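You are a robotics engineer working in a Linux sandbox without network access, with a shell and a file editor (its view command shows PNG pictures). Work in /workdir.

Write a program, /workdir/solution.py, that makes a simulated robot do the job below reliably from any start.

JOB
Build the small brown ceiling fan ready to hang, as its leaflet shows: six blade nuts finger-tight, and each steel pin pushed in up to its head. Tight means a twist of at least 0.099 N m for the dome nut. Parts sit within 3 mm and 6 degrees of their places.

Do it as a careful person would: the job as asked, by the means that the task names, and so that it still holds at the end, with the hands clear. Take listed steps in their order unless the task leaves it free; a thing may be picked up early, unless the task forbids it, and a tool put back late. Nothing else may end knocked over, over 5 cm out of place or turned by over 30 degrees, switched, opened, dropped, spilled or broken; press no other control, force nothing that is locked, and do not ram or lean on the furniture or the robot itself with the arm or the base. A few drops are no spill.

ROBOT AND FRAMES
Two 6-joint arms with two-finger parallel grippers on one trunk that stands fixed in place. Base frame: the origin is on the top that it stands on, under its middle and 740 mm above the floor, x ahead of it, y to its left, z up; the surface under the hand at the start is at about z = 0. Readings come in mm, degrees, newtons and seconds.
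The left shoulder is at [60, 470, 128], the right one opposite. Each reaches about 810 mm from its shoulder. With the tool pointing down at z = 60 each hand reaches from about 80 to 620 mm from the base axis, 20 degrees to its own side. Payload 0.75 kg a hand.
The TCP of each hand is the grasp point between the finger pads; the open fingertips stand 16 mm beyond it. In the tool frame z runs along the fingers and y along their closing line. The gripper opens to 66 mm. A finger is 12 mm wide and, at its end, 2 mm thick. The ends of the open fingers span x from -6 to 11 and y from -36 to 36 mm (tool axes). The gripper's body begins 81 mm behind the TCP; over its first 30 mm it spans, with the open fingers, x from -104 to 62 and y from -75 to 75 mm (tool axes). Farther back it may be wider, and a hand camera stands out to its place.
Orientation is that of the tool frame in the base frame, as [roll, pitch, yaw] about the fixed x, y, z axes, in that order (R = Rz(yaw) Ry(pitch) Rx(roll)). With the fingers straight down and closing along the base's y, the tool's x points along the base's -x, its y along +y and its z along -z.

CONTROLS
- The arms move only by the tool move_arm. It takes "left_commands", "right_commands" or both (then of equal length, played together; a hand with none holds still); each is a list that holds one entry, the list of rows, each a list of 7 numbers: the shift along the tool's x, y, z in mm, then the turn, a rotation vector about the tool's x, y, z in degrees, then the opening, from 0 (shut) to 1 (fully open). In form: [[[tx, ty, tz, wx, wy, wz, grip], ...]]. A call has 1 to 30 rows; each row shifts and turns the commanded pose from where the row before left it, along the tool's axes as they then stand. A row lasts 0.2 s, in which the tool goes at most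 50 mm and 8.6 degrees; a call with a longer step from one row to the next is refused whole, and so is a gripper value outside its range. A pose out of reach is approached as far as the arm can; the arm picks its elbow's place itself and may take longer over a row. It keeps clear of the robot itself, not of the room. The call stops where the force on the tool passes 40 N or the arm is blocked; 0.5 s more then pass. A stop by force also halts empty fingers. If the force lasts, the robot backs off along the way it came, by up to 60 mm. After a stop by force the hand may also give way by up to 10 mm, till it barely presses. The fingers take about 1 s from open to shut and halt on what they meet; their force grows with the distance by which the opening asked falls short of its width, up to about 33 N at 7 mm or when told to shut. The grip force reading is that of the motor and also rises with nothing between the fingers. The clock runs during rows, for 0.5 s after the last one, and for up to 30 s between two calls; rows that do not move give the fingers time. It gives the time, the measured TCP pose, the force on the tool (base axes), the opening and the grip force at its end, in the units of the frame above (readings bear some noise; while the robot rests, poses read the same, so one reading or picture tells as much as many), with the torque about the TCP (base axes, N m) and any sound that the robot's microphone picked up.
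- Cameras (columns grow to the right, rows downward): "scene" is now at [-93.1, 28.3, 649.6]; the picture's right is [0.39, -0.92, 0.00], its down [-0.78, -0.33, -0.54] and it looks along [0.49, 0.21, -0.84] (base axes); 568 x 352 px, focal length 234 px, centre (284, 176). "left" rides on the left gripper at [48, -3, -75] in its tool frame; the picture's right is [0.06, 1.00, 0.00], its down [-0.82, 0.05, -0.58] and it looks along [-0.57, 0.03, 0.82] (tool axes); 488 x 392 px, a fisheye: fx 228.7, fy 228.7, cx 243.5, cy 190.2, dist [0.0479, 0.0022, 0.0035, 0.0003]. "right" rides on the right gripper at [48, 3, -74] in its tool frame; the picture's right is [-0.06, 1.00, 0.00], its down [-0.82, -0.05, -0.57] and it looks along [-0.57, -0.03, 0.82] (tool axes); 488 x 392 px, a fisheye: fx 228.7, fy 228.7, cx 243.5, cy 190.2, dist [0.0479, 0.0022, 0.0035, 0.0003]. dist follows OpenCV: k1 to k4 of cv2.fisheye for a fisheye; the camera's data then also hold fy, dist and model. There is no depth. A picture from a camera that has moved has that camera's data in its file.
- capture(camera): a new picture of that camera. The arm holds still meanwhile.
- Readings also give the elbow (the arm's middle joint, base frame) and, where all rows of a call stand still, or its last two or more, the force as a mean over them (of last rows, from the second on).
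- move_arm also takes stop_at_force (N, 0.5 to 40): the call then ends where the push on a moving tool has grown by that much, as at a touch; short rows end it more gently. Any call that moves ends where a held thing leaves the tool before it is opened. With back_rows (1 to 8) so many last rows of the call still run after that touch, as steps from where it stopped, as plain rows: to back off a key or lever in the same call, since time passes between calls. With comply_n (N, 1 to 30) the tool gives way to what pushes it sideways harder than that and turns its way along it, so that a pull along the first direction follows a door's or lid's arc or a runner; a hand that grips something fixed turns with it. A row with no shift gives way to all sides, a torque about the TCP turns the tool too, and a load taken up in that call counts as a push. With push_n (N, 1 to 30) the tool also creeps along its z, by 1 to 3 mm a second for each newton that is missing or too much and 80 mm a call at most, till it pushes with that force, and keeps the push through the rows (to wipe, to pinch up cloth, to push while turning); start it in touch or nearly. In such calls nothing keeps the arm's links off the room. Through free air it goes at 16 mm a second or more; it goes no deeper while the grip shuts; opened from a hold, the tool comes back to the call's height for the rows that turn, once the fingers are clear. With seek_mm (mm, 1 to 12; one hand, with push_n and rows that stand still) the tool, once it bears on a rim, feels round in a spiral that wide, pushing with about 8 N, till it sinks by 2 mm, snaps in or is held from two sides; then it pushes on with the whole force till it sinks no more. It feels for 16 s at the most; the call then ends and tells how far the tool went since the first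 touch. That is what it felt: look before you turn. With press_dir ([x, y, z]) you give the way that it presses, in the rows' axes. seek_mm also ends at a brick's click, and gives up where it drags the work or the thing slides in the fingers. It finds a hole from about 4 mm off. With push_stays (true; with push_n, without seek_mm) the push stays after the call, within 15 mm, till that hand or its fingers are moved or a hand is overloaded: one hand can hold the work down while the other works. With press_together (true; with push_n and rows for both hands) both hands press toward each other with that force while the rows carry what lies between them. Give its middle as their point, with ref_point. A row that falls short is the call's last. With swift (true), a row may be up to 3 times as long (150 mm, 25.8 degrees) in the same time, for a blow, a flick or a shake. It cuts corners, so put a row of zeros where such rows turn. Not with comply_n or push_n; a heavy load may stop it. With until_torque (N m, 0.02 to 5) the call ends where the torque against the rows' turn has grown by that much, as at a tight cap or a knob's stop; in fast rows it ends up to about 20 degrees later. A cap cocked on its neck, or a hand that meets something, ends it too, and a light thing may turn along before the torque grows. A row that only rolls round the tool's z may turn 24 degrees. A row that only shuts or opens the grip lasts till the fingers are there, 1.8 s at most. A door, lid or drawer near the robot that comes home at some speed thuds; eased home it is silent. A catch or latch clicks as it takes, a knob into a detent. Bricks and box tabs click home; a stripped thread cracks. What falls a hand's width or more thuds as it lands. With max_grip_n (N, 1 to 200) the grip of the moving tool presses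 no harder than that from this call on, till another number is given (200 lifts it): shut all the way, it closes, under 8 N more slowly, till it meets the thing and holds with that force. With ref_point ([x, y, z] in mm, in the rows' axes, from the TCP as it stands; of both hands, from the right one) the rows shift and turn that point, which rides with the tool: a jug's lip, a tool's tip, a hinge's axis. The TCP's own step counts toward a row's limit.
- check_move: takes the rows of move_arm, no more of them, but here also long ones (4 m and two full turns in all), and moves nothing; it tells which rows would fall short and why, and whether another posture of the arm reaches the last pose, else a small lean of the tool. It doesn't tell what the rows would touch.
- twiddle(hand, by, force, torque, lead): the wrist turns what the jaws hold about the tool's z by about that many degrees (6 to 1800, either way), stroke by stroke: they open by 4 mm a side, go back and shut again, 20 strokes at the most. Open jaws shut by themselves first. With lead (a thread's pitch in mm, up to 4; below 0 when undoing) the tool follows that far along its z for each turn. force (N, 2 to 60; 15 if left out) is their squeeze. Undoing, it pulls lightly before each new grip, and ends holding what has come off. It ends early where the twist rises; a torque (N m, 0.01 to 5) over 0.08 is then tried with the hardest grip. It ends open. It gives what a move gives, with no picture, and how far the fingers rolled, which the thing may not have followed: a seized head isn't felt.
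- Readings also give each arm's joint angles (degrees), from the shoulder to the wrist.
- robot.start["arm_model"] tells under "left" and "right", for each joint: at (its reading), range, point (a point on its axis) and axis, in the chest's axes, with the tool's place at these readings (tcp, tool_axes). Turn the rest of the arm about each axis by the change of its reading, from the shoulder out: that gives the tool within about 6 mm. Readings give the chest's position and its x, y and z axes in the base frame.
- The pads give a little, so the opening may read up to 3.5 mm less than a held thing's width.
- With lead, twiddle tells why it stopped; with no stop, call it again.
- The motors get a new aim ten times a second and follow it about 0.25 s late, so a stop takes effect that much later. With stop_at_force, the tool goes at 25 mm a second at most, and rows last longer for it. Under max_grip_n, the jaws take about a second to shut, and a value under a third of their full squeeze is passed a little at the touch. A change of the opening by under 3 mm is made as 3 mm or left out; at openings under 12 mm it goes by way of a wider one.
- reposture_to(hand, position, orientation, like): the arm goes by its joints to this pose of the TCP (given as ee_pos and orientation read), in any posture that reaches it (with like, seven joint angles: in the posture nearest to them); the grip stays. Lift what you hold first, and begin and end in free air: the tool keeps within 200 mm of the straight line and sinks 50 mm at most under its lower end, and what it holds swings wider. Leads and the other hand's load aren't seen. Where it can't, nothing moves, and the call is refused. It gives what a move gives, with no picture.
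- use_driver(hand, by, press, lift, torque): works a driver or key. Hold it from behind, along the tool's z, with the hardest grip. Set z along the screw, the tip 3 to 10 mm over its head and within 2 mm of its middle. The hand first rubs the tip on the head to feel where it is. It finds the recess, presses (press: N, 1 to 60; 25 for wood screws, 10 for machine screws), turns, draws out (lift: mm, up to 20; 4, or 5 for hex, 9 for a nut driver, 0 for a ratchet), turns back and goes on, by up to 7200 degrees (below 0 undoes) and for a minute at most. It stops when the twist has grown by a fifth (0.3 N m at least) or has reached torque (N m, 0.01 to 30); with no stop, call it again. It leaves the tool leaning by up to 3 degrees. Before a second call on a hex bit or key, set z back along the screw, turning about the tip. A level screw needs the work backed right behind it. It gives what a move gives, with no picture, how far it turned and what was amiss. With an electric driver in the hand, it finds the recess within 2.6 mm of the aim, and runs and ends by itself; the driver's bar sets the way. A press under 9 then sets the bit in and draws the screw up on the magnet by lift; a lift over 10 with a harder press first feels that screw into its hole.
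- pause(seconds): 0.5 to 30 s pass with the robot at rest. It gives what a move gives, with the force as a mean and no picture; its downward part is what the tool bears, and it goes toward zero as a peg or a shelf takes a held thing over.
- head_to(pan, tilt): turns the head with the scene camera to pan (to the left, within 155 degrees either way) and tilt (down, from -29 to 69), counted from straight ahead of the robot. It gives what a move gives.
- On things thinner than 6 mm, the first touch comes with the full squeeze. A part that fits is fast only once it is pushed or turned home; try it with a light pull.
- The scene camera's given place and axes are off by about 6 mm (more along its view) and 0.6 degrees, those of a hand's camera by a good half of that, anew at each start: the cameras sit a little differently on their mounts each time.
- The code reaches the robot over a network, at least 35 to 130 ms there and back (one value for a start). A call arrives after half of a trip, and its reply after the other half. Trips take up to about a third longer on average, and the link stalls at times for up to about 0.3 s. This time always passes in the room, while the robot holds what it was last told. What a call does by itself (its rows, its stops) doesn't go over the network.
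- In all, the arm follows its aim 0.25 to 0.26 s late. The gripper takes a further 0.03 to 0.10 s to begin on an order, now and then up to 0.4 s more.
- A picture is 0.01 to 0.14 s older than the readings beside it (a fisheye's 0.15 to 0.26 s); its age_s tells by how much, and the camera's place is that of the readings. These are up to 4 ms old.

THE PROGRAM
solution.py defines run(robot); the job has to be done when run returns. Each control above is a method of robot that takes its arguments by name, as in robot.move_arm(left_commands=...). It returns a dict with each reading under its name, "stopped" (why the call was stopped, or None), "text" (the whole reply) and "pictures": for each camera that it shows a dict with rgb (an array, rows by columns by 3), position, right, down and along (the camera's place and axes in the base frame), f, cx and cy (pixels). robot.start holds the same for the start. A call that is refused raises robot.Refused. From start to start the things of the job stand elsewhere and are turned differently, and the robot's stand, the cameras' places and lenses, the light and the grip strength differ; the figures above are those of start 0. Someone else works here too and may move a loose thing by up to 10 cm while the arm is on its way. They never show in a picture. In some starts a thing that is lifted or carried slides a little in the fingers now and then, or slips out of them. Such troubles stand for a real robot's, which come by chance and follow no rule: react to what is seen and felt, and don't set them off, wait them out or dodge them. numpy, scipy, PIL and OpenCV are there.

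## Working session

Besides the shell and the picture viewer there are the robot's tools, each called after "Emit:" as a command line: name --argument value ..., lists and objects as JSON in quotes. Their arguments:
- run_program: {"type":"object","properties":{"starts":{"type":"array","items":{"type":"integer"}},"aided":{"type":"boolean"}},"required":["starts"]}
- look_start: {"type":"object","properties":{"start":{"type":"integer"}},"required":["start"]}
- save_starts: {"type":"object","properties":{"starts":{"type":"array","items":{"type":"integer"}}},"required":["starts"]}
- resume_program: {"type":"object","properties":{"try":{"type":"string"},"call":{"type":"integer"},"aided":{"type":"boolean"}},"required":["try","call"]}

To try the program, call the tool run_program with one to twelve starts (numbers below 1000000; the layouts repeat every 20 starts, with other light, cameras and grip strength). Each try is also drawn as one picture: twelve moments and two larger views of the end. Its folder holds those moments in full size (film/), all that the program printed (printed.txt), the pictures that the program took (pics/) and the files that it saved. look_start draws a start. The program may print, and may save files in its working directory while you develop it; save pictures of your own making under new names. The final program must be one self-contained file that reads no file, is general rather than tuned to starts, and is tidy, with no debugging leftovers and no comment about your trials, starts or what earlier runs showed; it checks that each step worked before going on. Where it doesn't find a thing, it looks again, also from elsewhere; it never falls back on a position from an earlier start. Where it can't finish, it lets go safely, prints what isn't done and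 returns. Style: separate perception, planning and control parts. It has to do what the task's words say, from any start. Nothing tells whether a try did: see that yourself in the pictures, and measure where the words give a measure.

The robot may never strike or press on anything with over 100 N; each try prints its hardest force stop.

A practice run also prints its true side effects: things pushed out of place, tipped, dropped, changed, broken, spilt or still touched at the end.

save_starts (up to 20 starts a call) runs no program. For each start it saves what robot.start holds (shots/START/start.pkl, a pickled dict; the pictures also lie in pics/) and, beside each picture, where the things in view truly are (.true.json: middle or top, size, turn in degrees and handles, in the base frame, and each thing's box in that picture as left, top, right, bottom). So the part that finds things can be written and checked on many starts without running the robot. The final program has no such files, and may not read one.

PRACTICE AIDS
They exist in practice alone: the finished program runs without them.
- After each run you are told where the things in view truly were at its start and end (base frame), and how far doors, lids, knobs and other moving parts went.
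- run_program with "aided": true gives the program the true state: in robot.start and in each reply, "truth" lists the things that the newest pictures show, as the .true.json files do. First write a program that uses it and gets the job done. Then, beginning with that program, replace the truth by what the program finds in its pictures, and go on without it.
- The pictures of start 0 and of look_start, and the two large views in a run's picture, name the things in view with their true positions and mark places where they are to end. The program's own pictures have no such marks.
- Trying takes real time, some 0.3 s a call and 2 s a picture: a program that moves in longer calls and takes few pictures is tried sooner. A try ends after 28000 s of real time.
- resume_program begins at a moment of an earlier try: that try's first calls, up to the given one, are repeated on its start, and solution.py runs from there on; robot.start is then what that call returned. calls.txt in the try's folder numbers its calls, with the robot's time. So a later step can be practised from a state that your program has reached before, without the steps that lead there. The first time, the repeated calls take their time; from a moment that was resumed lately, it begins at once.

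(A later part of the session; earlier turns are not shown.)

```bash
cd /workdir; cat src/c_vision.py src/d_chain.py
```

```text
# ======================================================================================
# Perception: pictures, and the fitting of shapes to their edges
# ======================================================================================

def given_pose(picture):
    axes = np.array([picture["right"], picture["down"], picture["along"]], float).T
    return pose(picture["position"], Rotation.from_matrix(axes).as_matrix())


def blurred(image, sigma):
    return cv2.GaussianBlur(image, (0, 0), sigma)


def lookup(image, uv):
    """An image's values at places between its pixels; uv has the shape rows x columns x 2."""
    uv = uv.astype(np.float32)
    return cv2.remap(image, uv[..., 0], uv[..., 1], cv2.INTER_LINEAR, borderMode=cv2.BORDER_REPLICATE)


def blank(mask, uv, border):
    """Clear the convex hull of some pixels, and a border round it."""
    outline = cv2.convexHull(np.rint(np.clip(uv, -2000, 2000)).astype(np.int32))
    cv2.fillConvexPoly(mask, outline, 0)
    cv2.polylines(mask, [outline], True, 0, border)


class View:
    """A picture with its lens, the camera's pose T, and the mask of pixels that show the room."""

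    def __init__(self, picture, T, tint=None):
        self.rgb, self.T = np.asarray(picture["rgb"]), T
        self.focal = np.array([picture["f"], picture.get("fy", picture["f"])])
        self.centre = np.array([picture["cx"], picture["cy"]])
        self.dist = picture.get("dist")
        self.size = np.array(self.rgb.shape[1::-1])
        self.free = np.zeros(self.rgb.shape[:2], np.uint8)
        self.free[3:-3, 3:-3] = 1
        if self.dist is not None:
            corners = cv2.connectedComponents((blurred(self.rgb.max(2), 2) < 12).astype(np.uint8))[1]
            rim = np.isin(corners, [k for k in corners[[0, 0, -1, -1], [0, -1, 0, -1]] if k])
            rows, columns = np.indices(rim.shape)
            rim &= np.hypot(columns - self.centre[0], rows - self.centre[1]) > 0.5 * self.size[0]
            self.free[cv2.dilate(rim.astype(np.uint8), np.ones((13, 13))) > 0] = 0
        self.tint, self.table = tint, None

    @property
    def eye(self):
        return self.T[:3, 3]

    def bend(self, angle):
        k, s = self.dist, angle * angle
        return 1 + s * (k[0] + s * (k[1] + s * (k[2] + s * k[3])))

    def project(self, points):
        q = (points - self.eye) @ self.T[:3, :3]
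        if self.dist is None:
            return self.centre + self.focal * q[..., :2] / np.maximum(q[..., 2:], 1e-3)
        r = np.maximum(np.hypot(q[..., :1], q[..., 1:2]), 1e-9)
        angle = np.arctan2(r, q[..., 2:])
        return self.centre + self.focal * q[..., :2] * angle * self.bend(np.minimum(angle, 1.5)) / r

    def rays(self, uv):
        q = (np.asarray(uv, float) - self.centre) / self.focal
        if self.dist is None:
            return unit(np.concatenate([q, 1 + 0 * q[..., :1]], -1)) @ self.T[:3, :3].T
        r = angle = np.linalg.norm(q, axis=-1, keepdims=True)
        for _ in range(8):
            angle = r / self.bend(angle)
        return np.concatenate([unit(q) * np.sin(angle), np.cos(angle)], -1) @ self.T[:3, :3].T

    def on_level(self, uv, z=0.0):
        d = self.rays(uv)
        return self.eye + d * (z - self.eye[2]) / np.minimum(d[..., 2:], -1e-3)

    def pixels(self, uv):
        """Flat indices of the nearest pixels; those outside go to the masked border."""
        u = np.clip(np.rint(uv), 0, self.size - 1).astype(np.int32)
        return u[..., 1] * self.size[0] + u[..., 0]

    def shows(self, points):
        return self.free.ravel()[self.pixels(self.project(points))] > 0

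    def mask_fingers(self, tool, width):
        s = np.linspace(0, 1, 5)[:, None, None, None]
        for side in (-1, 1):
            corners = apply(tool, finger_corners(width, side))
            for a, b in zip(corners, corners[1:]):
                rings = np.stack([a, b])
                uv = self.project(rings + s * (np.roll(rings, 1, 1) - rings)).reshape(-1, 2)
                blank(self.free, uv, 5)

    @lru_cache(6)
    def smooth(self):
        return blurred(self.rgb.astype(np.float32), 0.6)

    @lru_cache(6)
    def colour(self):
        """Redness, yellowness and brightness, as logarithms."""
        r, g, b = np.moveaxis(np.log(blurred(self.rgb.astype(np.float32), 0.8) + 4), 2, 0)
        return np.dstack([r - g, g - b, g])

    def table_colour(self):
        """The median colour of the table top in front of the robot."""
        grid = brick(np.arange(130, 530, 8), np.arange(-500, 500, 8), [0])
        seen = self.colour().reshape(-1, 3)[self.pixels(self.project(grid[self.shows(grid)]))]
        if self.tint is not None:
            seen = seen[np.abs(seen[:, :2] - self.tint[:2]).max(1) < 0.05]
        return np.median(seen, axis=0) if len(seen) > 40 else self.tint

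    @lru_cache(40)
    def paint(self, paint):
        """For each pixel, from 0 to 1, how much it looks like that paint."""
        if self.table is None:
            self.table = self.table_colour()
        tint = self.table if self.tint is None else self.tint
        red, yellow, light = np.moveaxis(self.colour() - np.float32([*tint[:2], self.table[2]]), 2, 0)
        return {BROWN: lambda: ramp(red - 0.2 * yellow, 0.04, 0.12) * ramp(yellow, 0.4, 0.28),
                BRASS: lambda: ramp(yellow - 0.5 * np.maximum(red, 0), 0.15, 0.35),
                STEEL: lambda: ramp(-red - yellow, 0.08, 0.22) * ramp(light, -1.1, -0.7),
                BLACK: lambda: ramp(-red - yellow, 0.02, 0.15) * ramp(light, -0.35, -0.7),
                CREAM: lambda: ramp(light, 0.15, 0.4) * ramp(red, -0.02, -0.08),
                SHADE: lambda: ramp(light, -0.5, -1.3)}[paint]().astype(np.float32)

    @lru_cache(20)
    def edges(self):
        """Strength of the edges at each pixel, up to 127, for eight directions of their normals."""
        image = self.colour() * np.float32([3, 1.5, 1])
        gx, gy = (cv2.Sobel(image, cv2.CV_32F, *order, scale=0.125) for order in ((1, 0), (0, 1)))
        xx, xy, yy = (np.einsum("ijk,ijk->ij", a, b) for a, b in ((gx, gx), (gx, gy), (gy, gy)))
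        slopes = [np.sqrt(np.abs(xx * c * c + 2 * xy * c * s + yy * s * s))
                  for c, s in drum((1, 0), sides=16)[:8, :2].astype(np.float32)]
        excess = [np.maximum(slopes[k] - 1.3 * slopes[k - 4] - 0.008, 0) for k in range(8)]
        return [np.uint8(127.4 * e / (e + 0.04)) for e in excess]

    @lru_cache(16)
    def edges_within(self, reach):
        """The same for edges within reach of each pixel, less what is usual round it."""
        kernel = cv2.getStructuringElement(cv2.MORPH_ELLIPSE, (2 * reach - 1,) * 2)
        wide = [cv2.dilate(e, kernel) for e in self.edges()]
        return np.stack([np.int8((e - np.float32(0.6) * cv2.blur(e, (10 * reach + 5,) * 2)) * self.free).ravel()
                         for e in wide])


def hidden(eye, points, triangles):
    """Which of the points lie behind one of the triangles."""
    t, d = (triangles - eye).astype(np.float32), (points - eye).astype(np.float32)
    if not len(t) or not len(d):
        return np.zeros(len(d), bool)
    axis = unit(unit(d).mean(0))
    cone = np.arccos(np.clip(unit(d) @ axis, -1, 1).min())
    centres, sizes = t.mean(1), np.linalg.norm(t - t.mean(1, keepdims=True), axis=2).max(1)
    ranges = np.linalg.norm(centres, axis=1)
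    off = np.arccos(np.clip(centres @ axis / ranges, -1, 1)) - np.arcsin(np.minimum(sizes / ranges, 1))
    normals = np.cross(t[:, 1] - t[:, 0], t[:, 2] - t[:, 0])
    depths = (normals * t[:, 0]).sum(1)
    keep = (depths < 0) & ((off < cone) | (sizes > ranges))
    t, behind = t[keep], d @ normals[keep].T < depths[keep]
    for i in range(3):
        behind &= d @ np.cross(t[:, i - 1], t[:, i]).T <= 0
    return behind.any(1)


class Outline:
    """Points along those edges of a mesh that a view shows, with outward normals in the picture."""

    def __init__(self, view, mesh, T, blockers, most=400):
        self.view = view
        eye = apply(inv(T), view.eye)
        e = mesh.edges
        sight = unit(eye - (e[:, :3] + e[:, 3:6]) / 2)
        f1, f2 = (e[:, 6:9] * sight).sum(1), (e[:, 9:12] * sight).sum(1)
        marks = e[:, 12] == Mesh.MARK
        rims = ((f1 > 0) != (f2 > 0)) & ~marks
        keep = np.where(marks, f1 > 0.25, rims | (e[:, 12] == Mesh.CREASE) & (f1 > 0))
        e, sight, marks, rims = e[keep], sight[keep], marks[keep], rims[keep]
        a, b = apply(T, e[:, :3]), apply(T, e[:, 3:6])
        ends = np.r_[0, np.cumsum(np.minimum(np.linalg.norm(view.project(a) - view.project(b), axis=1), 600))]
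        self.spacing = max(2.0, ends[-1] / most / 2)
        s = np.arange(self.spacing / 2, ends[-1], self.spacing)
        i = np.searchsorted(ends, s) - 1
        points = a[i] + ((s - ends[i]) / (ends[i + 1] - ends[i]))[:, None] * (b[i] - a[i])
        inside = view.shows(points)
        i, points = i[inside], points[inside]
        R = T[:3, :3]
        lift = np.where(marks[:, None], e[:, 6:9], unit(e[:, 6:9] + e[:, 9:12]))
        lifted = points + (0.25 * lift + 0.4 * sight)[i] @ R.T
        seen = ~hidden(view.eye, lifted, np.vstack([apply(T, mesh.triangles), blockers]))
        i, points = i[seen], points[seen]
        uv = view.project(points)
        along = unit(view.project(points + 0.05 * unit(b - a)[i]) - uv)
        outward = view.project(points + 0.05 * np.where(marks[:, None], e[:, 9:12], lift)[i] @ R.T) - uv
        normals = along[:, ::-1] * (-1, 1)
        self.normals = normals * np.where((normals * outward).sum(1) < 0, -1, 1)[:, None]
        self.local, self.paints = apply(inv(T), points), e[i, 13].astype(int)
        self.rims, self.borders = rims[i], (rims | marks)[i]

    def __len__(self):
        return len(self.local)

    def slopes(self, T):
        """The points' pixels, and how these move as the pose is nudged."""
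        uv = self.view.project(apply(T, self.local))
        moves = [self.view.project(apply(nudged(T, step), self.local)) - uv for step in 0.01 * np.eye(6)]
        return uv, np.stack(moves, -1) / 0.01

    def contrast(self, uv, gap):
        """How much more of its paint lies inside than outside each border point."""
        result = np.zeros(uv.shape[:-1], np.float32)
        for paint in np.unique(self.paints[self.borders]):
            k = self.borders & (self.paints == paint)
            image, step = self.view.paint(paint).ravel(), gap * self.normals[k]
            result[..., k] = (image[self.view.pixels(uv[..., k, :] - step)]
                              - image[self.view.pixels(uv[..., k, :] + step)])
        return result

    def crossings(self, uv, reach):
        """Offsets along the normals at which the picture has edges, and the strengths of these."""
        s = np.arange(-reach - 1, reach + 1.01, 0.5)
        line = uv[:, None] + s[:, None] * self.normals[:, None]
        along = self.normals[:, None, ::-1] * (-1, 1)
        profile = sum(lookup(self.view.smooth(), line + k * along) for k in (-1, 0, 1)) / 3
        slope = np.linalg.norm(profile[:, 2:] - profile[:, :-2], axis=2)
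        left, mid, right = slope[:, :-2], slope[:, 1:-1], slope[:, 2:]
        offsets = s[2:-2] + 0.25 * np.clip((left - right) / np.minimum(left - 2 * mid + right, -1e-6), -1, 1)
        relative = np.maximum(mid - 1.5, 0) / (profile[:, 2:-2].mean(2) + 25)
        strengths = ((mid > left) & (mid >= right)) * relative ** 2 / (relative ** 2 + 0.07 ** 2)
        gain = self.contrast(np.moveaxis(line[:, 2:-2], 1, 0), 2.0).T
        return offsets, strengths * np.where(self.borders[:, None], 0.75 + 0.35 * gain, 0.6)


class Fit:
    """A fitted pose with its covariance, and how well the pictures bear it out."""

    def __init__(self, T, C, information=None, support=0.0, count=0, score=0.0, contrast=0.0):
        self.T, self.C, self.information = T, C, information
        self.support, self.count, self.score, self.contrast = support, count, score, contrast


def outlines(views, mesh, T, blockers, most=400):
    found = [Outline(view, mesh, T, blockers, most) for view in views]
    return [o for o in found if len(o) >= 6]


def search(mesh, T, C, views, blockers, keep):
    """The best few poses on a grid over all that the covariance C allows, with the grid's step in pixels."""
    found = outlines(views, mesh, T, blockers, 160)
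    if not found:
        return [], 0
    slopes = [o.slopes(T) for o in found]
    values, vectors = np.linalg.eigh(C)
    root = vectors * np.sqrt(np.maximum(values, 0))
    across = np.vstack([np.einsum("ni,nij->nj", o.normals, J) for o, (_, J) in zip(found, slopes)]) @ root
    powers, axes = np.linalg.eigh(2 * across.T @ across / len(across))
    pixels = np.sqrt(np.maximum(powers, 1e-9))
    if pixels.max() < 1.2:
        return [(0.0, T)], 1
    for reach in (1, 2, 3, 4, 6, 8, 12):
        counts = np.rint(2.4 * pixels / (reach + 1.2) - 0.2)
        if np.prod(2 * counts + 1) * len(across) < 2.5e6:
            break
    ranges = [np.arange(-n, n + 1) * (reach + 1.2) / p for n, p in zip(counts, pixels)]
    grid = np.stack(np.meshgrid(*ranges), -1).reshape(-1, 6)
    grid = grid[(grid ** 2).sum(1) < 8]
    steps = grid @ (root @ axes).T
    scores = -0.01 * (grid ** 2).sum(1)
    for o, (uv, J) in zip(found, slopes):
        places = np.float32(uv) + (np.float32(steps) @ np.float32(J.reshape(-1, 6).T)).reshape(len(steps), -1, 2)
        bins = np.rint(np.arctan2(o.normals[:, 1], o.normals[:, 0]) * 8 / np.pi).astype(int) % 8
        edges = o.view.edges_within(reach)[bins, o.view.pixels(places)] / np.float32(127)
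        scores += (edges + 0.4 * o.contrast(places, reach + 1.5)).sum(1) / len(across)
    best = []
    while len(best) < keep and scores.max() > (0.7 * best[0][0] if best else -9):
        k = scores.argmax()
        best.append((scores[k], nudged(T, steps[k])))
        scores[np.linalg.norm((grid - grid[k]) * pixels, axis=1) < 1.9 * (reach + 1.2)] = -9
    return best, reach


def refine(mesh, T, guess, C, views, blockers, widths):
    """Draw the pose T to the nearest edges, within ever fewer pixels. The last unknown is the edges' swell."""
    prior = np.diag(np.full(7, 1 / 0.25 ** 2))
    prior[:6, :6] = np.linalg.inv(C + 1e-6 * np.eye(6))
    for width in widths:
        found = outlines(views, mesh, T, blockers)
        if not found:
            return Fit(guess, C)
        rows, offsets, strengths, contrasts = [], [], [], []
        for o in found:
            uv, J = o.slopes(T)
            rows.append(np.c_[np.einsum("ni,nij->nj", o.normals, J), o.borders])
            crossing, strength = o.crossings(uv, np.ceil(2.5 * width))
            offsets.append(crossing), strengths.append(strength), contrasts.append(o.contrast(uv, 2.0)[o.rims])
        A, offsets, strengths = np.vstack(rows), np.vstack(offsets), np.vstack(strengths)
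        trust = min(1.0, 150 / len(A)) / 0.5 ** 2
        away, step = np.r_[difference(guess, T), 0], np.zeros(7)
        for sigma in width * np.array([1, 1, 0.85, 0.7, 0.7, 0.7]):
            weights = strengths * np.exp(-0.5 * ((offsets - (A @ step)[:, None]) / sigma) ** 2)
            total = weights.sum(1)
            aims = (weights * offsets).sum(1) / (total + 1e-9)
            w = trust * total / (total + 0.25) / max(1.0, sigma)
            H = A.T @ (w[:, None] * A)
            step = np.linalg.solve(H + prior, A.T @ (w * aims) - prior @ away)
        T = nudged(T, step[:6])
    near = (strengths * np.exp(-0.5 * ((offsets - (A @ step)[:, None]) / 0.8) ** 2)).max(1)
    borders = A[:, 6] > 0
    support = float(np.minimum(near[borders] / 0.5, 1).mean()) if borders.any() else 0.0
    contrasts = np.concatenate(contrasts)
    contrast = float(contrasts.mean()) if len(contrasts) else 0.0
    surprise = (away + step) @ prior @ (away + step)
    information = H[:6, :6] - np.outer(H[:6, 6], H[:6, 6]) / (H[6, 6] + prior[6, 6])
    return Fit(T, np.linalg.inv(information + prior[:6, :6]), information, support, len(A),
               near.mean() + 0.2 * contrast - 0.003 * surprise, contrast)


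def fit(mesh, guesses, views, blockers=None, keep=2):
    """The pose of a mesh that best suits the views, near one of the guesses: pairs of pose and covariance."""
    blockers = np.zeros((0, 3, 3)) if blockers is None else blockers
    starts = []
    for guess, C in guesses:
        best, reach = search(mesh, guess, C, views, blockers, keep)
        starts += [(score, T, guess, C, reach) for score, T in best]
    results = [Fit(*guesses[0])]
    for _, T, guess, C, reach in sorted(starts, key=lambda s: -s[0])[:keep + (len(guesses) > 1)]:
        widths = [reach + 1.0] * (1 + (reach > 2)) + [2.0] * (reach > 1) + [1.3, 0.9]
        results.append(refine(mesh, T, guess, C, views, blockers, widths))
    return max(results, key=lambda r: r.score if r.count else -9.0)


# ======================================================================================
# Kinematics of an arm, and its calibration against things that its camera sees
# ======================================================================================

MOUNT_ERROR = (3.0, 3.0, 6.0, 0.4, 0.4, 0.4)


def hinge(axis, angle):
    c, s = np.cos(np.radians(angle)), np.sin(np.radians(angle))
    i, j = (axis + 1) % 3, (axis + 2) % 3
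    T = np.eye(4)
    T[i, i], T[i, j], T[j, i], T[j, j] = c, -s, s, c
    return T


def read_pose(reply, side):
    return pose(reply[side + "_ee_pos"],
                Rotation.from_euler("xyz", reply[side + "_orientation"], degrees=True).as_matrix())


class Chain:
    """Six joints with a spherical wrist. At zero angles the arm stands upright."""

    AXES = (2, 1, 1, 2, 1, 2)

    def __init__(self, start, side):
        model = start["arm_model"][side]
        self.used = [i for i, (low, high) in enumerate(model["range"]) if high > low]
        at, points, axes, ranges = (np.array(model[key], float)[self.used] for key in ("at", "point", "axis", "range"))
        self.shoulder = points[1] + np.array([0, 0, start["chest position"][2]])
        self.signs, self.links = np.ones(6), []
        joints = [points[1], points[1], points[2], points[2], points[4], points[4]]
        T = np.eye(4)
        for i, axis in enumerate(self.AXES):
            self.links.append(pose(apply(inv(T), joints[i])))
            self.signs[i] = np.sign(T[:3, axis] @ axes[i])
            T = T @ self.links[i] @ hinge(axis, self.signs[i] * at[i])
        self.hand = inv(T) @ pose(model["tcp"], np.array(model["tool_axes"], float).T)
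        self.hand = pose(self.hand[2, 3] * EZ, rot(heading(self.hand[:3, 0]) * EZ))
        self.upper, self.fore = self.links[2][[0, 2], 3], self.links[4][2, 3]
        self.links[0], self.links[4] = pose(self.shoulder), shift(z=self.fore)
        self.links[2] = shift(self.upper[0], 0, self.upper[1])
        self.limits = np.sort(ranges * self.signs[:, None], axis=1)

    def angles(self, readings):
        return np.array(readings, float)[self.used] * self.signs

    def readings(self, q):
        result = np.zeros(7)
        result[self.used] = q * self.signs
        return result.tolist()

    def frames(self, q):
        result, T = [], np.eye(4)
        for link, axis, angle in zip(self.links, self.AXES, q):
            T = T @ link @ hinge(axis, angle)
            result.append(T)
        return result + [T @ self.hand]

    def tool(self, q):
        return self.frames(q)[-1]

    def solve(self, T, near=None):
        """Joint angles for a tool pose, elbow up; with the wrist bent forward, or else nearest to near."""
        flange = T @ inv(self.hand)
        d = flange[:3, 3] - self.shoulder
        out, length, upper = np.hypot(d[0], d[1]), np.linalg.norm(d), np.linalg.norm(self.upper)
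        cosine = (upper ** 2 + length ** 2 - self.fore ** 2) / (2 * upper * length)
        if abs(cosine) > 1:
            return None
        slope = np.arctan2(out, d[2]) - np.arccos(cosine)
        fore = np.degrees(np.arctan2(out - upper * np.sin(slope), d[2] - upper * np.cos(slope))) % 360
        lift = np.degrees(slope - np.arctan2(*self.upper))
        M = (hinge(2, heading(d)) @ hinge(1, fore))[:3, :3].T @ flange[:3, :3]
        roll, bend = heading(M[:, 2]), np.degrees(np.arccos(np.clip(M[2, 2], -1, 1)))
        twist = heading((hinge(2, roll) @ hinge(1, bend))[:3, :3].T @ M[:, 0])
        q = np.array([heading(d), lift, fore - lift, roll, bend, twist])
        if near is None:
            return q
        options = [near + wrap(o - near) for o in (q, q + (0, 0, 0, 180, -2 * bend, 180))]
        return min(options, key=lambda o: np.abs(o - near).sum())

    def loads(self, q):
        """Rough torques of the arm's own weight on its joints, in N m."""
        F = self.frames(q)
        masses = [((F[1][:3, 3] + F[2][:3, 3]) / 2, 1.2, 2), ((F[2][:3, 3] + F[4][:3, 3]) / 2, 1.4, 3),
                  (apply(F[6], (-5, 0, -120)), 0.9, 6)]
        torques = np.zeros(6)
        for point, mass, joints in masses:
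            for j in range(1, joints):
                lever, axis = point - F[j][:3, 3], F[j][:3, self.AXES[j]]
                torques[j] += 0.00981 * mass * (lever[0] * axis[1] - lever[1] * axis[0])
        return torques


def fit_fingers(picture, mount, tint):
    """The tool's pose in the axes of its camera, from the fingers' edges in a picture at full opening."""
    rows = []
    for side in (-1, 1):
        p = (FINGER_EDGES + (0, FULL_OPENING / 2, 0)) * (1, side, 1)
        for a, b, s, t, out in ((0, 1, 0.1, 0.9, (0, -side, 1)), (1, 2, 0.02, 0.85, (0, -side, 0)),
                                (0, 4, 0.03, 0.6, (1, side, 1))):
            rows.append([*(p[a] + s * (p[b] - p[a])), *(p[a] + t * (p[b] - p[a])), *unit((1, 0, -1)), *unit(out),
                         Mesh.MARK, BLACK])
    view, guess = View(picture, np.eye(4), tint), inv(mount)
    view.table = tint
    return fit(Mesh(edges=np.array(rows)), [(guess, spread(MOUNT_ERROR, np.eye(4), guess))], [view], keep=4)


class Calibration:
    """Where a hand truly is for given joint readings.

    The unknowns are an offset for each joint, the error of the camera's mount, the place and heading of a landmark
    on the table that the camera has seen from several sides, and the tilt of the arm's foot. The base moves the
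    whole arm, by that tilt and so that it agrees with the other arm about the landmark.
    """

    SIGMAS = np.r_[1, 1, 1, 3, 3, 3, MOUNT_ERROR, 15, 15, 10, 0.4, 0.4]

    def __init__(self, chain, mount):
        self.chain, self.given_mount = chain, mount
        self.x, self.C = np.zeros(len(self.SIGMAS)), np.diag(self.SIGMAS ** 2)
        self.base, self.anchor, self.fingers, self.sightings = np.eye(4), np.eye(4), None, []

    def frames(self, q):
        return self.base @ np.array(self.chain.frames(q + self.x[:6]))

    def tool(self, q):
        return self.frames(q)[-1]

    def solve(self, T, near=None):
        true = self.chain.solve(inv(self.base) @ T, near)
        return None if true is None else true - self.x[:6]

    def mount(self, x=None):
        return nudged(self.given_mount, (self.x if x is None else x)[6:12])

    def landmark(self, x=None):
        x = self.x if x is None else x
        return self.anchor @ shift(x[12], x[13]) @ hinge(2, x[14])

    def foot(self, x):
        under = self.chain.shoulder * (1, 1, 0)
        return pose(under) @ hinge(0, x[15]) @ hinge(1, x[16]) @ pose(-under)

    def predicted(self, q, x):
        """The landmark's pose in the camera's axes."""
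        return inv(self.foot(x) @ self.chain.tool(q + x[:6]) @ self.mount(x)) @ self.landmark(x)

    def doubt(self, q):
        """Covariance of the landmark's pose as the camera should see it."""
        seen = self.predicted(q, self.x)
        J = np.array([difference(seen, self.predicted(q, self.x + step)) / 0.01
                      for step in 0.01 * np.eye(len(self.x))]).T
        return J @ self.C @ J.T + self.noise(seen)

    @staticmethod
    def noise(seen):
        return spread([0.3] * 3 + [0.1] * 3, np.eye(4), seen)

    @staticmethod
    def whitener(found, extra):
        return np.linalg.cholesky(np.linalg.inv(np.linalg.inv(found.information + 1e-4 * np.eye(6)) + extra)).T

    def see_fingers(self, found):
        self.fingers = found.T, self.whitener(found, spread([0.4] * 3 + [0.3] * 3))
        self.update()

    def see_landmark(self, q, camera, found):
        seen = inv(camera) @ found.T
        self.sightings.append((q, seen, self.whitener(found, self.noise(seen))))
        self.update()

    def residuals(self, x):
        blocks = [W @ difference(seen, self.predicted(q, x)) for q, seen, W in self.sightings]
        if self.fingers:
            blocks.append(self.fingers[1] @ difference(self.fingers[0], inv(self.mount(x))))
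        return np.array(blocks)

    def update(self):
        for k in range(4):
            r = self.residuals(self.x)
            w = np.repeat(1 / (1 + (r ** 2).sum(1) / 15), 6) ** (k / 3)
            J = np.array([(self.residuals(self.x + step) - r).ravel() / 0.01 for step in 0.01 * np.eye(len(self.x))]).T
            self.C = np.linalg.inv(J.T @ (w[:, None] * J) + np.diag(self.SIGMAS ** -2))
            self.x = self.x - self.C @ (J.T @ (w * r.ravel()) + self.x / self.SIGMAS ** 2)
        self.base = self.foot(self.x)
```

```bash
cd /workdir; cat src/e_scene.py src/f_planning.py
```

```text
# ======================================================================================
# Perception: finding the parts on the table
# ======================================================================================

TABLE_AREA = (90.0, 620.0, -420.0, 540.0)
LEAST_MERIT = {PIN: 1.25, NUT: 1.15, SHACKLE: 0.7}


class Thing:
    """A part and where it is. It is loose until it is fitted to the fan, and firm once it has no play there."""

    def __init__(self, kind, T):
        self.kind, self.T, self.fitted, self.firm = kind, T, False, False
        self.play = np.zeros((6, 6))

    @property
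    def middle(self):
        return apply(self.T, self.kind.middle)


def on_table(T, place, yaw, height=0.6, tilt=0.4):
    """A guess for a resting part, with the doubt about its place and its heading."""
    return T, spread([place, place, height, tilt, tilt, yaw], pose(T[:3, 3]), T)


def level(T):
    """The nearest pose that stands upright on the table."""
    return shift(T[0, 3], T[1, 3]) @ turn(z=heading(T[:3, 0]))


def blockers_of(things):
    return np.vstack([np.zeros((0, 3, 3))] + [apply(t.T, t.kind.mesh.triangles) for t in things])


def lumps_of(things):
    return [(lump, t.T) for t in things for lump in t.kind.lumps]


def around(point, reach):
    return (max(point[0] - reach, TABLE_AREA[0]), min(point[0] + reach, TABLE_AREA[1]),
            max(point[1] - reach, TABLE_AREA[2]), min(point[1] + reach, TABLE_AREA[3]))


class TableMap:
    """Several views laid flat on levels over the table, without the lumps that are known already."""

    def __init__(self, views, lumps, area, step, border):
        self.views, self.step, self.border = views, step, int(border / step) + 2
        self.xs, self.ys = (np.arange(low - self.border * step, high + self.border * step, step)
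                            for low, high in (area[:2], area[2:]))
        self.layers, self.masks = {}, [view.free.copy() for view in views]
        for view, mask in zip(views, self.masks):
            for lump, T in lumps:
                points = apply(T, lump.skin)
                ahead = points[unit(points - view.eye) @ view.T[:3, 2] > 0.2]
                if len(ahead) > 2:
                    blank(mask, view.project(ahead), 3)

    def layer(self, paint, z):
        """How much each place on that level looks like the paint, and how well it is seen."""
        if (paint, z) not in self.layers:
            points = np.dstack(np.broadcast_arrays(self.xs[:, None], self.ys, z))
            total = seen = 0
            for view, mask in zip(self.views, self.masks):
                k = view.pixels(view.project(points))
                weight = mask.ravel()[k] * 400.0 / np.linalg.norm(points - view.eye, axis=2)
                total, seen = total + weight * view.paint(paint).ravel()[k], seen + weight
            self.layers[paint, z] = np.float32([total, seen]) / np.float32(seen + 0.1)
        return self.layers[paint, z]

    def mean(self, paint, points):
        total, b = 0, self.border
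        for x, y, z in points:
            i, j = round(x / self.step), round(y / self.step)
            layer = self.layer(paint, 2 * self.step * round(z / self.step / 2))
            total = total + layer[:, b + i:len(self.xs) - b + i, b + j:len(self.ys) - b + j]
        return total[0] / np.maximum(total[1], 0.6 * len(points))

    def peaks(self, kind, rest, period, count):
        """The poses at which a part's paint fills its inside and stops at its border."""
        skin = apply(rest, kind.skin)
        directions = drum((1, 0), sides=12)
        halo = skin[(skin @ directions.T).argmax(0)] + max(6.0, 2 * self.step) * directions
        halo[:, 2] = apply(rest, kind.core)[:, 2].mean()
        oblong = np.ptp(skin[:, :2], axis=0).max() > 1.7 * np.ptp(skin[:, :2], axis=0).min()
        yaws = np.arange(0, period, 6 if kind.radius > 60 else 15) if oblong else [0]
        scores = []
        for yaw in yaws:
            sides = np.array([self.mean(kind.paint, side) for side in apply(turn(z=yaw), halo).reshape(4, 3, 3)])
            inside = self.mean(kind.paint, apply(turn(z=yaw) @ rest, kind.core))
            scores.append(inside - 0.5 * sides.mean(0) - 0.5 * sides.max(0))
        scores = np.array(scores)
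        best = blurred(scores.max(0), 0.7)
        size = 2 * int(0.4 * np.ptp(skin[:, :2], axis=0).min() / self.step) + 3
        tops = np.argwhere((best >= cv2.dilate(best, np.ones((size, size)))) & (best > 0.05))
        tops = sorted(tops, key=lambda ij: -best[tuple(ij)])[:count]
        return [(best[i, j], shift(self.xs[i + self.border], self.ys[j + self.border])
                 @ turn(z=yaws[scores[:, i, j].argmax()]) @ rest, oblong) for i, j in tops]


def best_views(views, kind, T, blockers, count):
    """The views that show most of a part, from near enough to tell it from other things."""
    views = [view for view in views if distance(view.T, T) < 330 + 6.5 * kind.radius]
    sizes = [len(o) * o.spacing for o in (Outline(view, kind.mesh, T, blockers, 80) for view in views)]
    return [views[k] for k in np.argsort(sizes)[::-1][:count] if sizes[k] > 12]


def turned(T, yaw, about=None):
    """T turned about an upright line through a point, or through its origin."""
    about = T[:3, 3] if about is None else about
    return pose(about) @ turn(z=yaw) @ pose(-about) @ T


def headings(kind, T, period, oblong, place):
    """Guesses that cover the headings which a part found at about T may have."""
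    if not period:
        return [on_table(T, place, 0.1)]
    yaws = np.arange(0, period, 180 if oblong else 15)
    return [on_table(turned(T, yaw, apply(T, kind.middle)), place, 6) for yaw in yaws]


def overlaps(kind, T, things):
    core = apply(T, kind.core)
    return any(((apply(inv(t.T), core) @ lump.planes[:, :3].T + lump.planes[:, 3]).max(1) < 1).mean() > 0.3
               for t in things for lump in t.kind.lumps)


def detect(kind, views, known, count, area=TABLE_AREA, fixtures=()):
    """Up to count parts of a kind that rest within an area; each comes with its fit and its holder."""
    step = 4.0 if kind.radius > 40 else 2.0
    table = TableMap(views, lumps_of(known) + list(fixtures), area, step, np.abs(kind.skin).max() + 25)
    blockers, found = blockers_of(known), []
    for rest, period, holder in RESTS[kind]:
        for score, T, oblong in table.peaks(kind, rest, period, 2 * count + 3):
            chosen = best_views(views, kind, T, blockers, 3)
            if chosen:
                result = fit(kind.mesh, headings(kind, T, period, oblong, step + 1.5), chosen, blockers)
                result.merit = result.support + 0.5 * result.contrast + 0.5 * score
                base = level(result.T @ inv(rest))
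                result.T, result.holder = base @ rest, [(lump, base) for lump in holder]
                found.append(result)
    taken, results = list(known), []
    for result in sorted(found, key=lambda r: -r.merit):
        if len(results) < count and result.merit > LEAST_MERIT.get(kind, 0.95) and not overlaps(kind, result.T, taken):
            taken.append(Thing(kind, result.T))
            results.append(result)
    return results


def drilled(T, holes, views, yaws):
    """T turned by that one of the yaws which lays its y along some cross holes: pairs of height and barrel radius."""
    disc = np.vstack([drum((1.2, 0), sides=4), drum((2.6, 0), sides=8)])

    def plainness(yaw):
        total = 0.0
        for (height, barrel), side, view in itertools.product(holes, (-1, 1), views):
            X = T @ turn(z=yaw)
            mouth = apply(X, np.c_[disc[:, 0], side * np.sqrt(barrel ** 2 - disc[:, 0] ** 2), height + disc[:, 1]])
            sight = view.eye - mouth.mean(0)
            if angle_between(sight, side * X[:3, 1]) < 68 and view.shows(mouth).all():
                colours = lookup(view.colour(), view.project(mouth + np.outer((0, -7, 7), X[:3, 2])[:, None]))
                contrast = np.linalg.norm((colours[1:] - colours[0]) * (3, 1.5, 1), axis=2).min(0)
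                total += np.minimum(contrast, 0.8).mean() / np.linalg.norm(sight)
        return total
    return T @ turn(z=max(yaws, key=plainness))


def find_backdrop(view):
    """Lumps for the leaflet and the other pale boards that stand behind the parts, leaning back."""
    xs, lumps = np.arange(330, 900, 4), []
    for y in np.arange(TABLE_AREA[2], 440, 30):
        points = brick(xs, y + np.arange(0, 31, 10), [0]).reshape(len(xs), -1, 3)
        pale = lookup(np.maximum(view.paint(STEEL), view.paint(CREAM)), view.project(points))
        onward = cv2.blur(pale, (1, 25), anchor=(0, 0))
        hits = ((pale > 0.6) & (onward > 0.7)).any(1)
        if hits.any():
            x = xs[hits.argmax()] - 3
            corners = [(x + dx, y + dy, z) for dx, z in ((0, 0), (200, 0), (115, 310), (200, 310)) for dy in (0, 30)]
            lumps.append((Lump(np.array(corners, float), 100), np.eye(4)))
    return lumps


# ======================================================================================
# Planning: free space and ways through it
# ======================================================================================

class Trouble(Exception):
    """A step cannot go on as it was planned."""


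class Obstacles:
    """Convex lumps at their places, over the table."""

    def __init__(self, placed):
        self.planes = [lump.planes @ inv(T) for lump, T in placed]
        self.middles = np.array([apply(T, lump.middle) for lump, T in placed])
        self.radii = np.array([lump.radius for lump, _ in placed])

    def gap(self, points, margins, limit=30.0, table=True):
        """The least distance of the points, less their margins, to anything; at most limit."""
        least = min(limit, (points[:, 2] - margins).min()) if table else limit
        near = cdist(points, self.middles) - self.radii - margins[:, None] < least
        for k in np.nonzero(near.any(0))[0]:
            planes, chosen = self.planes[k], near[:, k]
            least = min(least, ((points[chosen] @ planes[:, :3].T + planes[:, 3]).max(1) - margins[chosen]).min())
        return least

    def gap_to(self, thing):
        points = apply(thing.T, thing.kind.skin)
        return self.gap(points, np.zeros(len(points)), 500.0, table=False)


class Room:
    """All that is known to stand on the table."""

    def __init__(self, shoulders):
        self.things, self.holders, self.boards = [], [], []
        self.fixtures = [(Lump(drum((55, 0), (55, 110)), 100), np.eye(4)),
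                         (Lump(drum((40, 110), (40, 700)), 100), np.eye(4))]
        for x, y, _ in shoulders:
            self.fixtures += [(Lump(drum((108, 0), (108, 25), (70, 60)), 100), shift(x, y)),
                              (Lump(drum((75, 0), (75, 170)), 100), shift(x, y))]

    def loose(self, kind=None):
        return [t for t in self.things if not t.fitted and kind in (None, t.kind)]

    def others(self, *things):
        return [t for t in self.things if t not in things]

    def obstacles(self, without=(), extra=()):
        return Obstacles(self.fixtures + self.boards + self.holders + lumps_of(self.others(*without)) + list(extra))


def finger_skin():
    corners = finger_corners(0, 1)
    return np.vstack([Lump(np.vstack([a, b]), spacing).skin
                      for a, b, spacing in zip(corners, corners[1:], (3.5, 6, 8, 10, 10))])


FINGER_SKIN = finger_skin()
BODY_SKIN = np.vstack([Lump(points, 14).skin for points in HAND_BODY])


def hand_skin(width):
    """Points on the hand, and margins for them that grow with their distance from the fingertips."""
    finger = FINGER_SKIN + (0, width / 2, 0)
    points = np.vstack([finger, finger * (1, -1, 1), BODY_SKIN])
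    return points, 0.6 + 0.045 * (FINGERTIP - points[:, 2])


class Planner:
    """Postures and routes of one arm."""

    REACH = np.array([7.5, 7.5, 6.0, 3.5, 3.5, 3.0])

    def __init__(self, calibration):
        self.calibration, self.chain = calibration, calibration.chain
        self.limits = self.chain.limits + (6, -6)
        self.limits[2], self.limits[4, 0] = (24, 150), 14
        self.random = np.random.default_rng(0)

    def posture(self, T):
        q = self.calibration.solve(T)
        if q is None or (q < self.limits[:, 0]).any() or (q > self.limits[:, 1]).any():
            return None
        return q if np.hypot(*(T[:2, 3] - self.chain.shoulder[:2])) > 160 else None

    def strain(self, q):
        """A cost for postures near the joints' limits."""
        room = np.minimum(q - self.limits[:, 0], self.limits[:, 1] - q)
        return float((ramp(room, 25, 0) ** 2).sum())

    def gap(self, q, obstacles, width, load=None, table=True):
        """Free distance round the arm; load holds the points of what it carries, in the tool's axes."""
        frames = self.calibration.frames(q)
        shoulder, elbow, wrist = (frames[k][:3, 3] for k in (1, 2, 4))
        links = np.vstack([np.linspace(shoulder, elbow, 7)[4:], np.linspace(elbow, wrist, 9)])
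        points, margins = hand_skin(width)
        if load is not None:
            points, margins = np.vstack([points, load]), np.r_[margins, np.zeros(len(load))]
        points, margins = np.vstack([apply(frames[-1], points), links]), np.r_[margins, np.full(len(links), 52)]
        return obstacles.gap(points, margins, table=table)

    def least_gap(self, poses, obstacles, width, load=None):
        """The least distance to things along straight lines through the poses; below zero if there is no way."""
        least, last = 30.0, None
        for A, B in zip(poses, poses[1:] or poses):
            for s in np.linspace(0, 1, int(distance(A, B) / 12) + 2):
                q = self.posture(blend(A, B, s))
                if q is None or last is not None and np.abs(q - last).max() > 25:
                    return -99.0
                least, last = min(least, self.gap(q, obstacles, width, load, table=False)), q
                if least < 0:
                    return least
        return least

    def length(self, a, b):
        return np.linalg.norm((a - b) * self.REACH, axis=-1)

    def route(self, start, goal, obstacles, width, load=None, margin=16.0):
        """Postures between which the arm can go straight in its joints."""
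        ends = [(q, self.gap(q, obstacles, width, load) - 1) for q in (start, goal)]

        def free(a, b):
            n = int(self.length(a, b) / 12) + 2
            for k in self.random.permutation(n):
                q = a + (b - a) * k / (n - 1)
                needed = min([margin] + [gap + 0.12 * self.length(q, end) for end, gap in ends])
                if self.gap(q, obstacles, width, load) < needed:
                    return False
            return True

        if free(start, goal):
            return [start, goal]
        trees = [[[start]], [[goal]]]
        for k in range(500):
            tree, other = trees[k % 2], trees[1 - k % 2]
            scatter = min(0.4 + k / 60, 2.5) * np.array([14, 12, 14, 14, 16, 25])
            q = start + (goal - start) * self.random.random() + scatter * (self.random.normal(size=6) - np.eye(6)[1])
            q = np.clip(q, self.limits[:, 0], self.limits[:, 1])
            branch = min(tree, key=lambda path: self.length(path[-1], q))
            q = branch[-1] + (q - branch[-1]) * min(1.0, 300 / (self.length(branch[-1], q) + 1e-9))
            if self.posture(self.calibration.tool(q)) is None or not free(branch[-1], q):
                continue
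            tree.append(branch + [q])
            meet = min(other, key=lambda path: self.length(path[-1], q))
            if free(q, meet[-1]):
                return shortened((tree[-1] + meet[::-1])[::-1 if k % 2 else 1], free)
        raise Trouble("no free way for the arm")

    def vantages(self, target, reach, attitudes, obstacles, width=FULL_OPENING, load=None):
        """Those postures with the given yaws and leans from which the camera sees a target beyond the fingers."""
        for yaw, lean in attitudes:
            tool = pose(target, pointing(yaw, lean))
            q = self.posture(tool @ pose(-self.calibration.mount()[:3, 3] - reach * (rot(-15 * EY) @ EZ)))
            if q is not None and self.gap(q, obstacles, width, load) > 15:
                yield q


def shortened(path, free):
    result, i = [path[0]], 0
    while i < len(path) - 1:
        i = next(j for j in range(len(path) - 1, i, -1) if j == i + 1 or free(path[i], path[j]))
        result.append(path[i])
    return result
```

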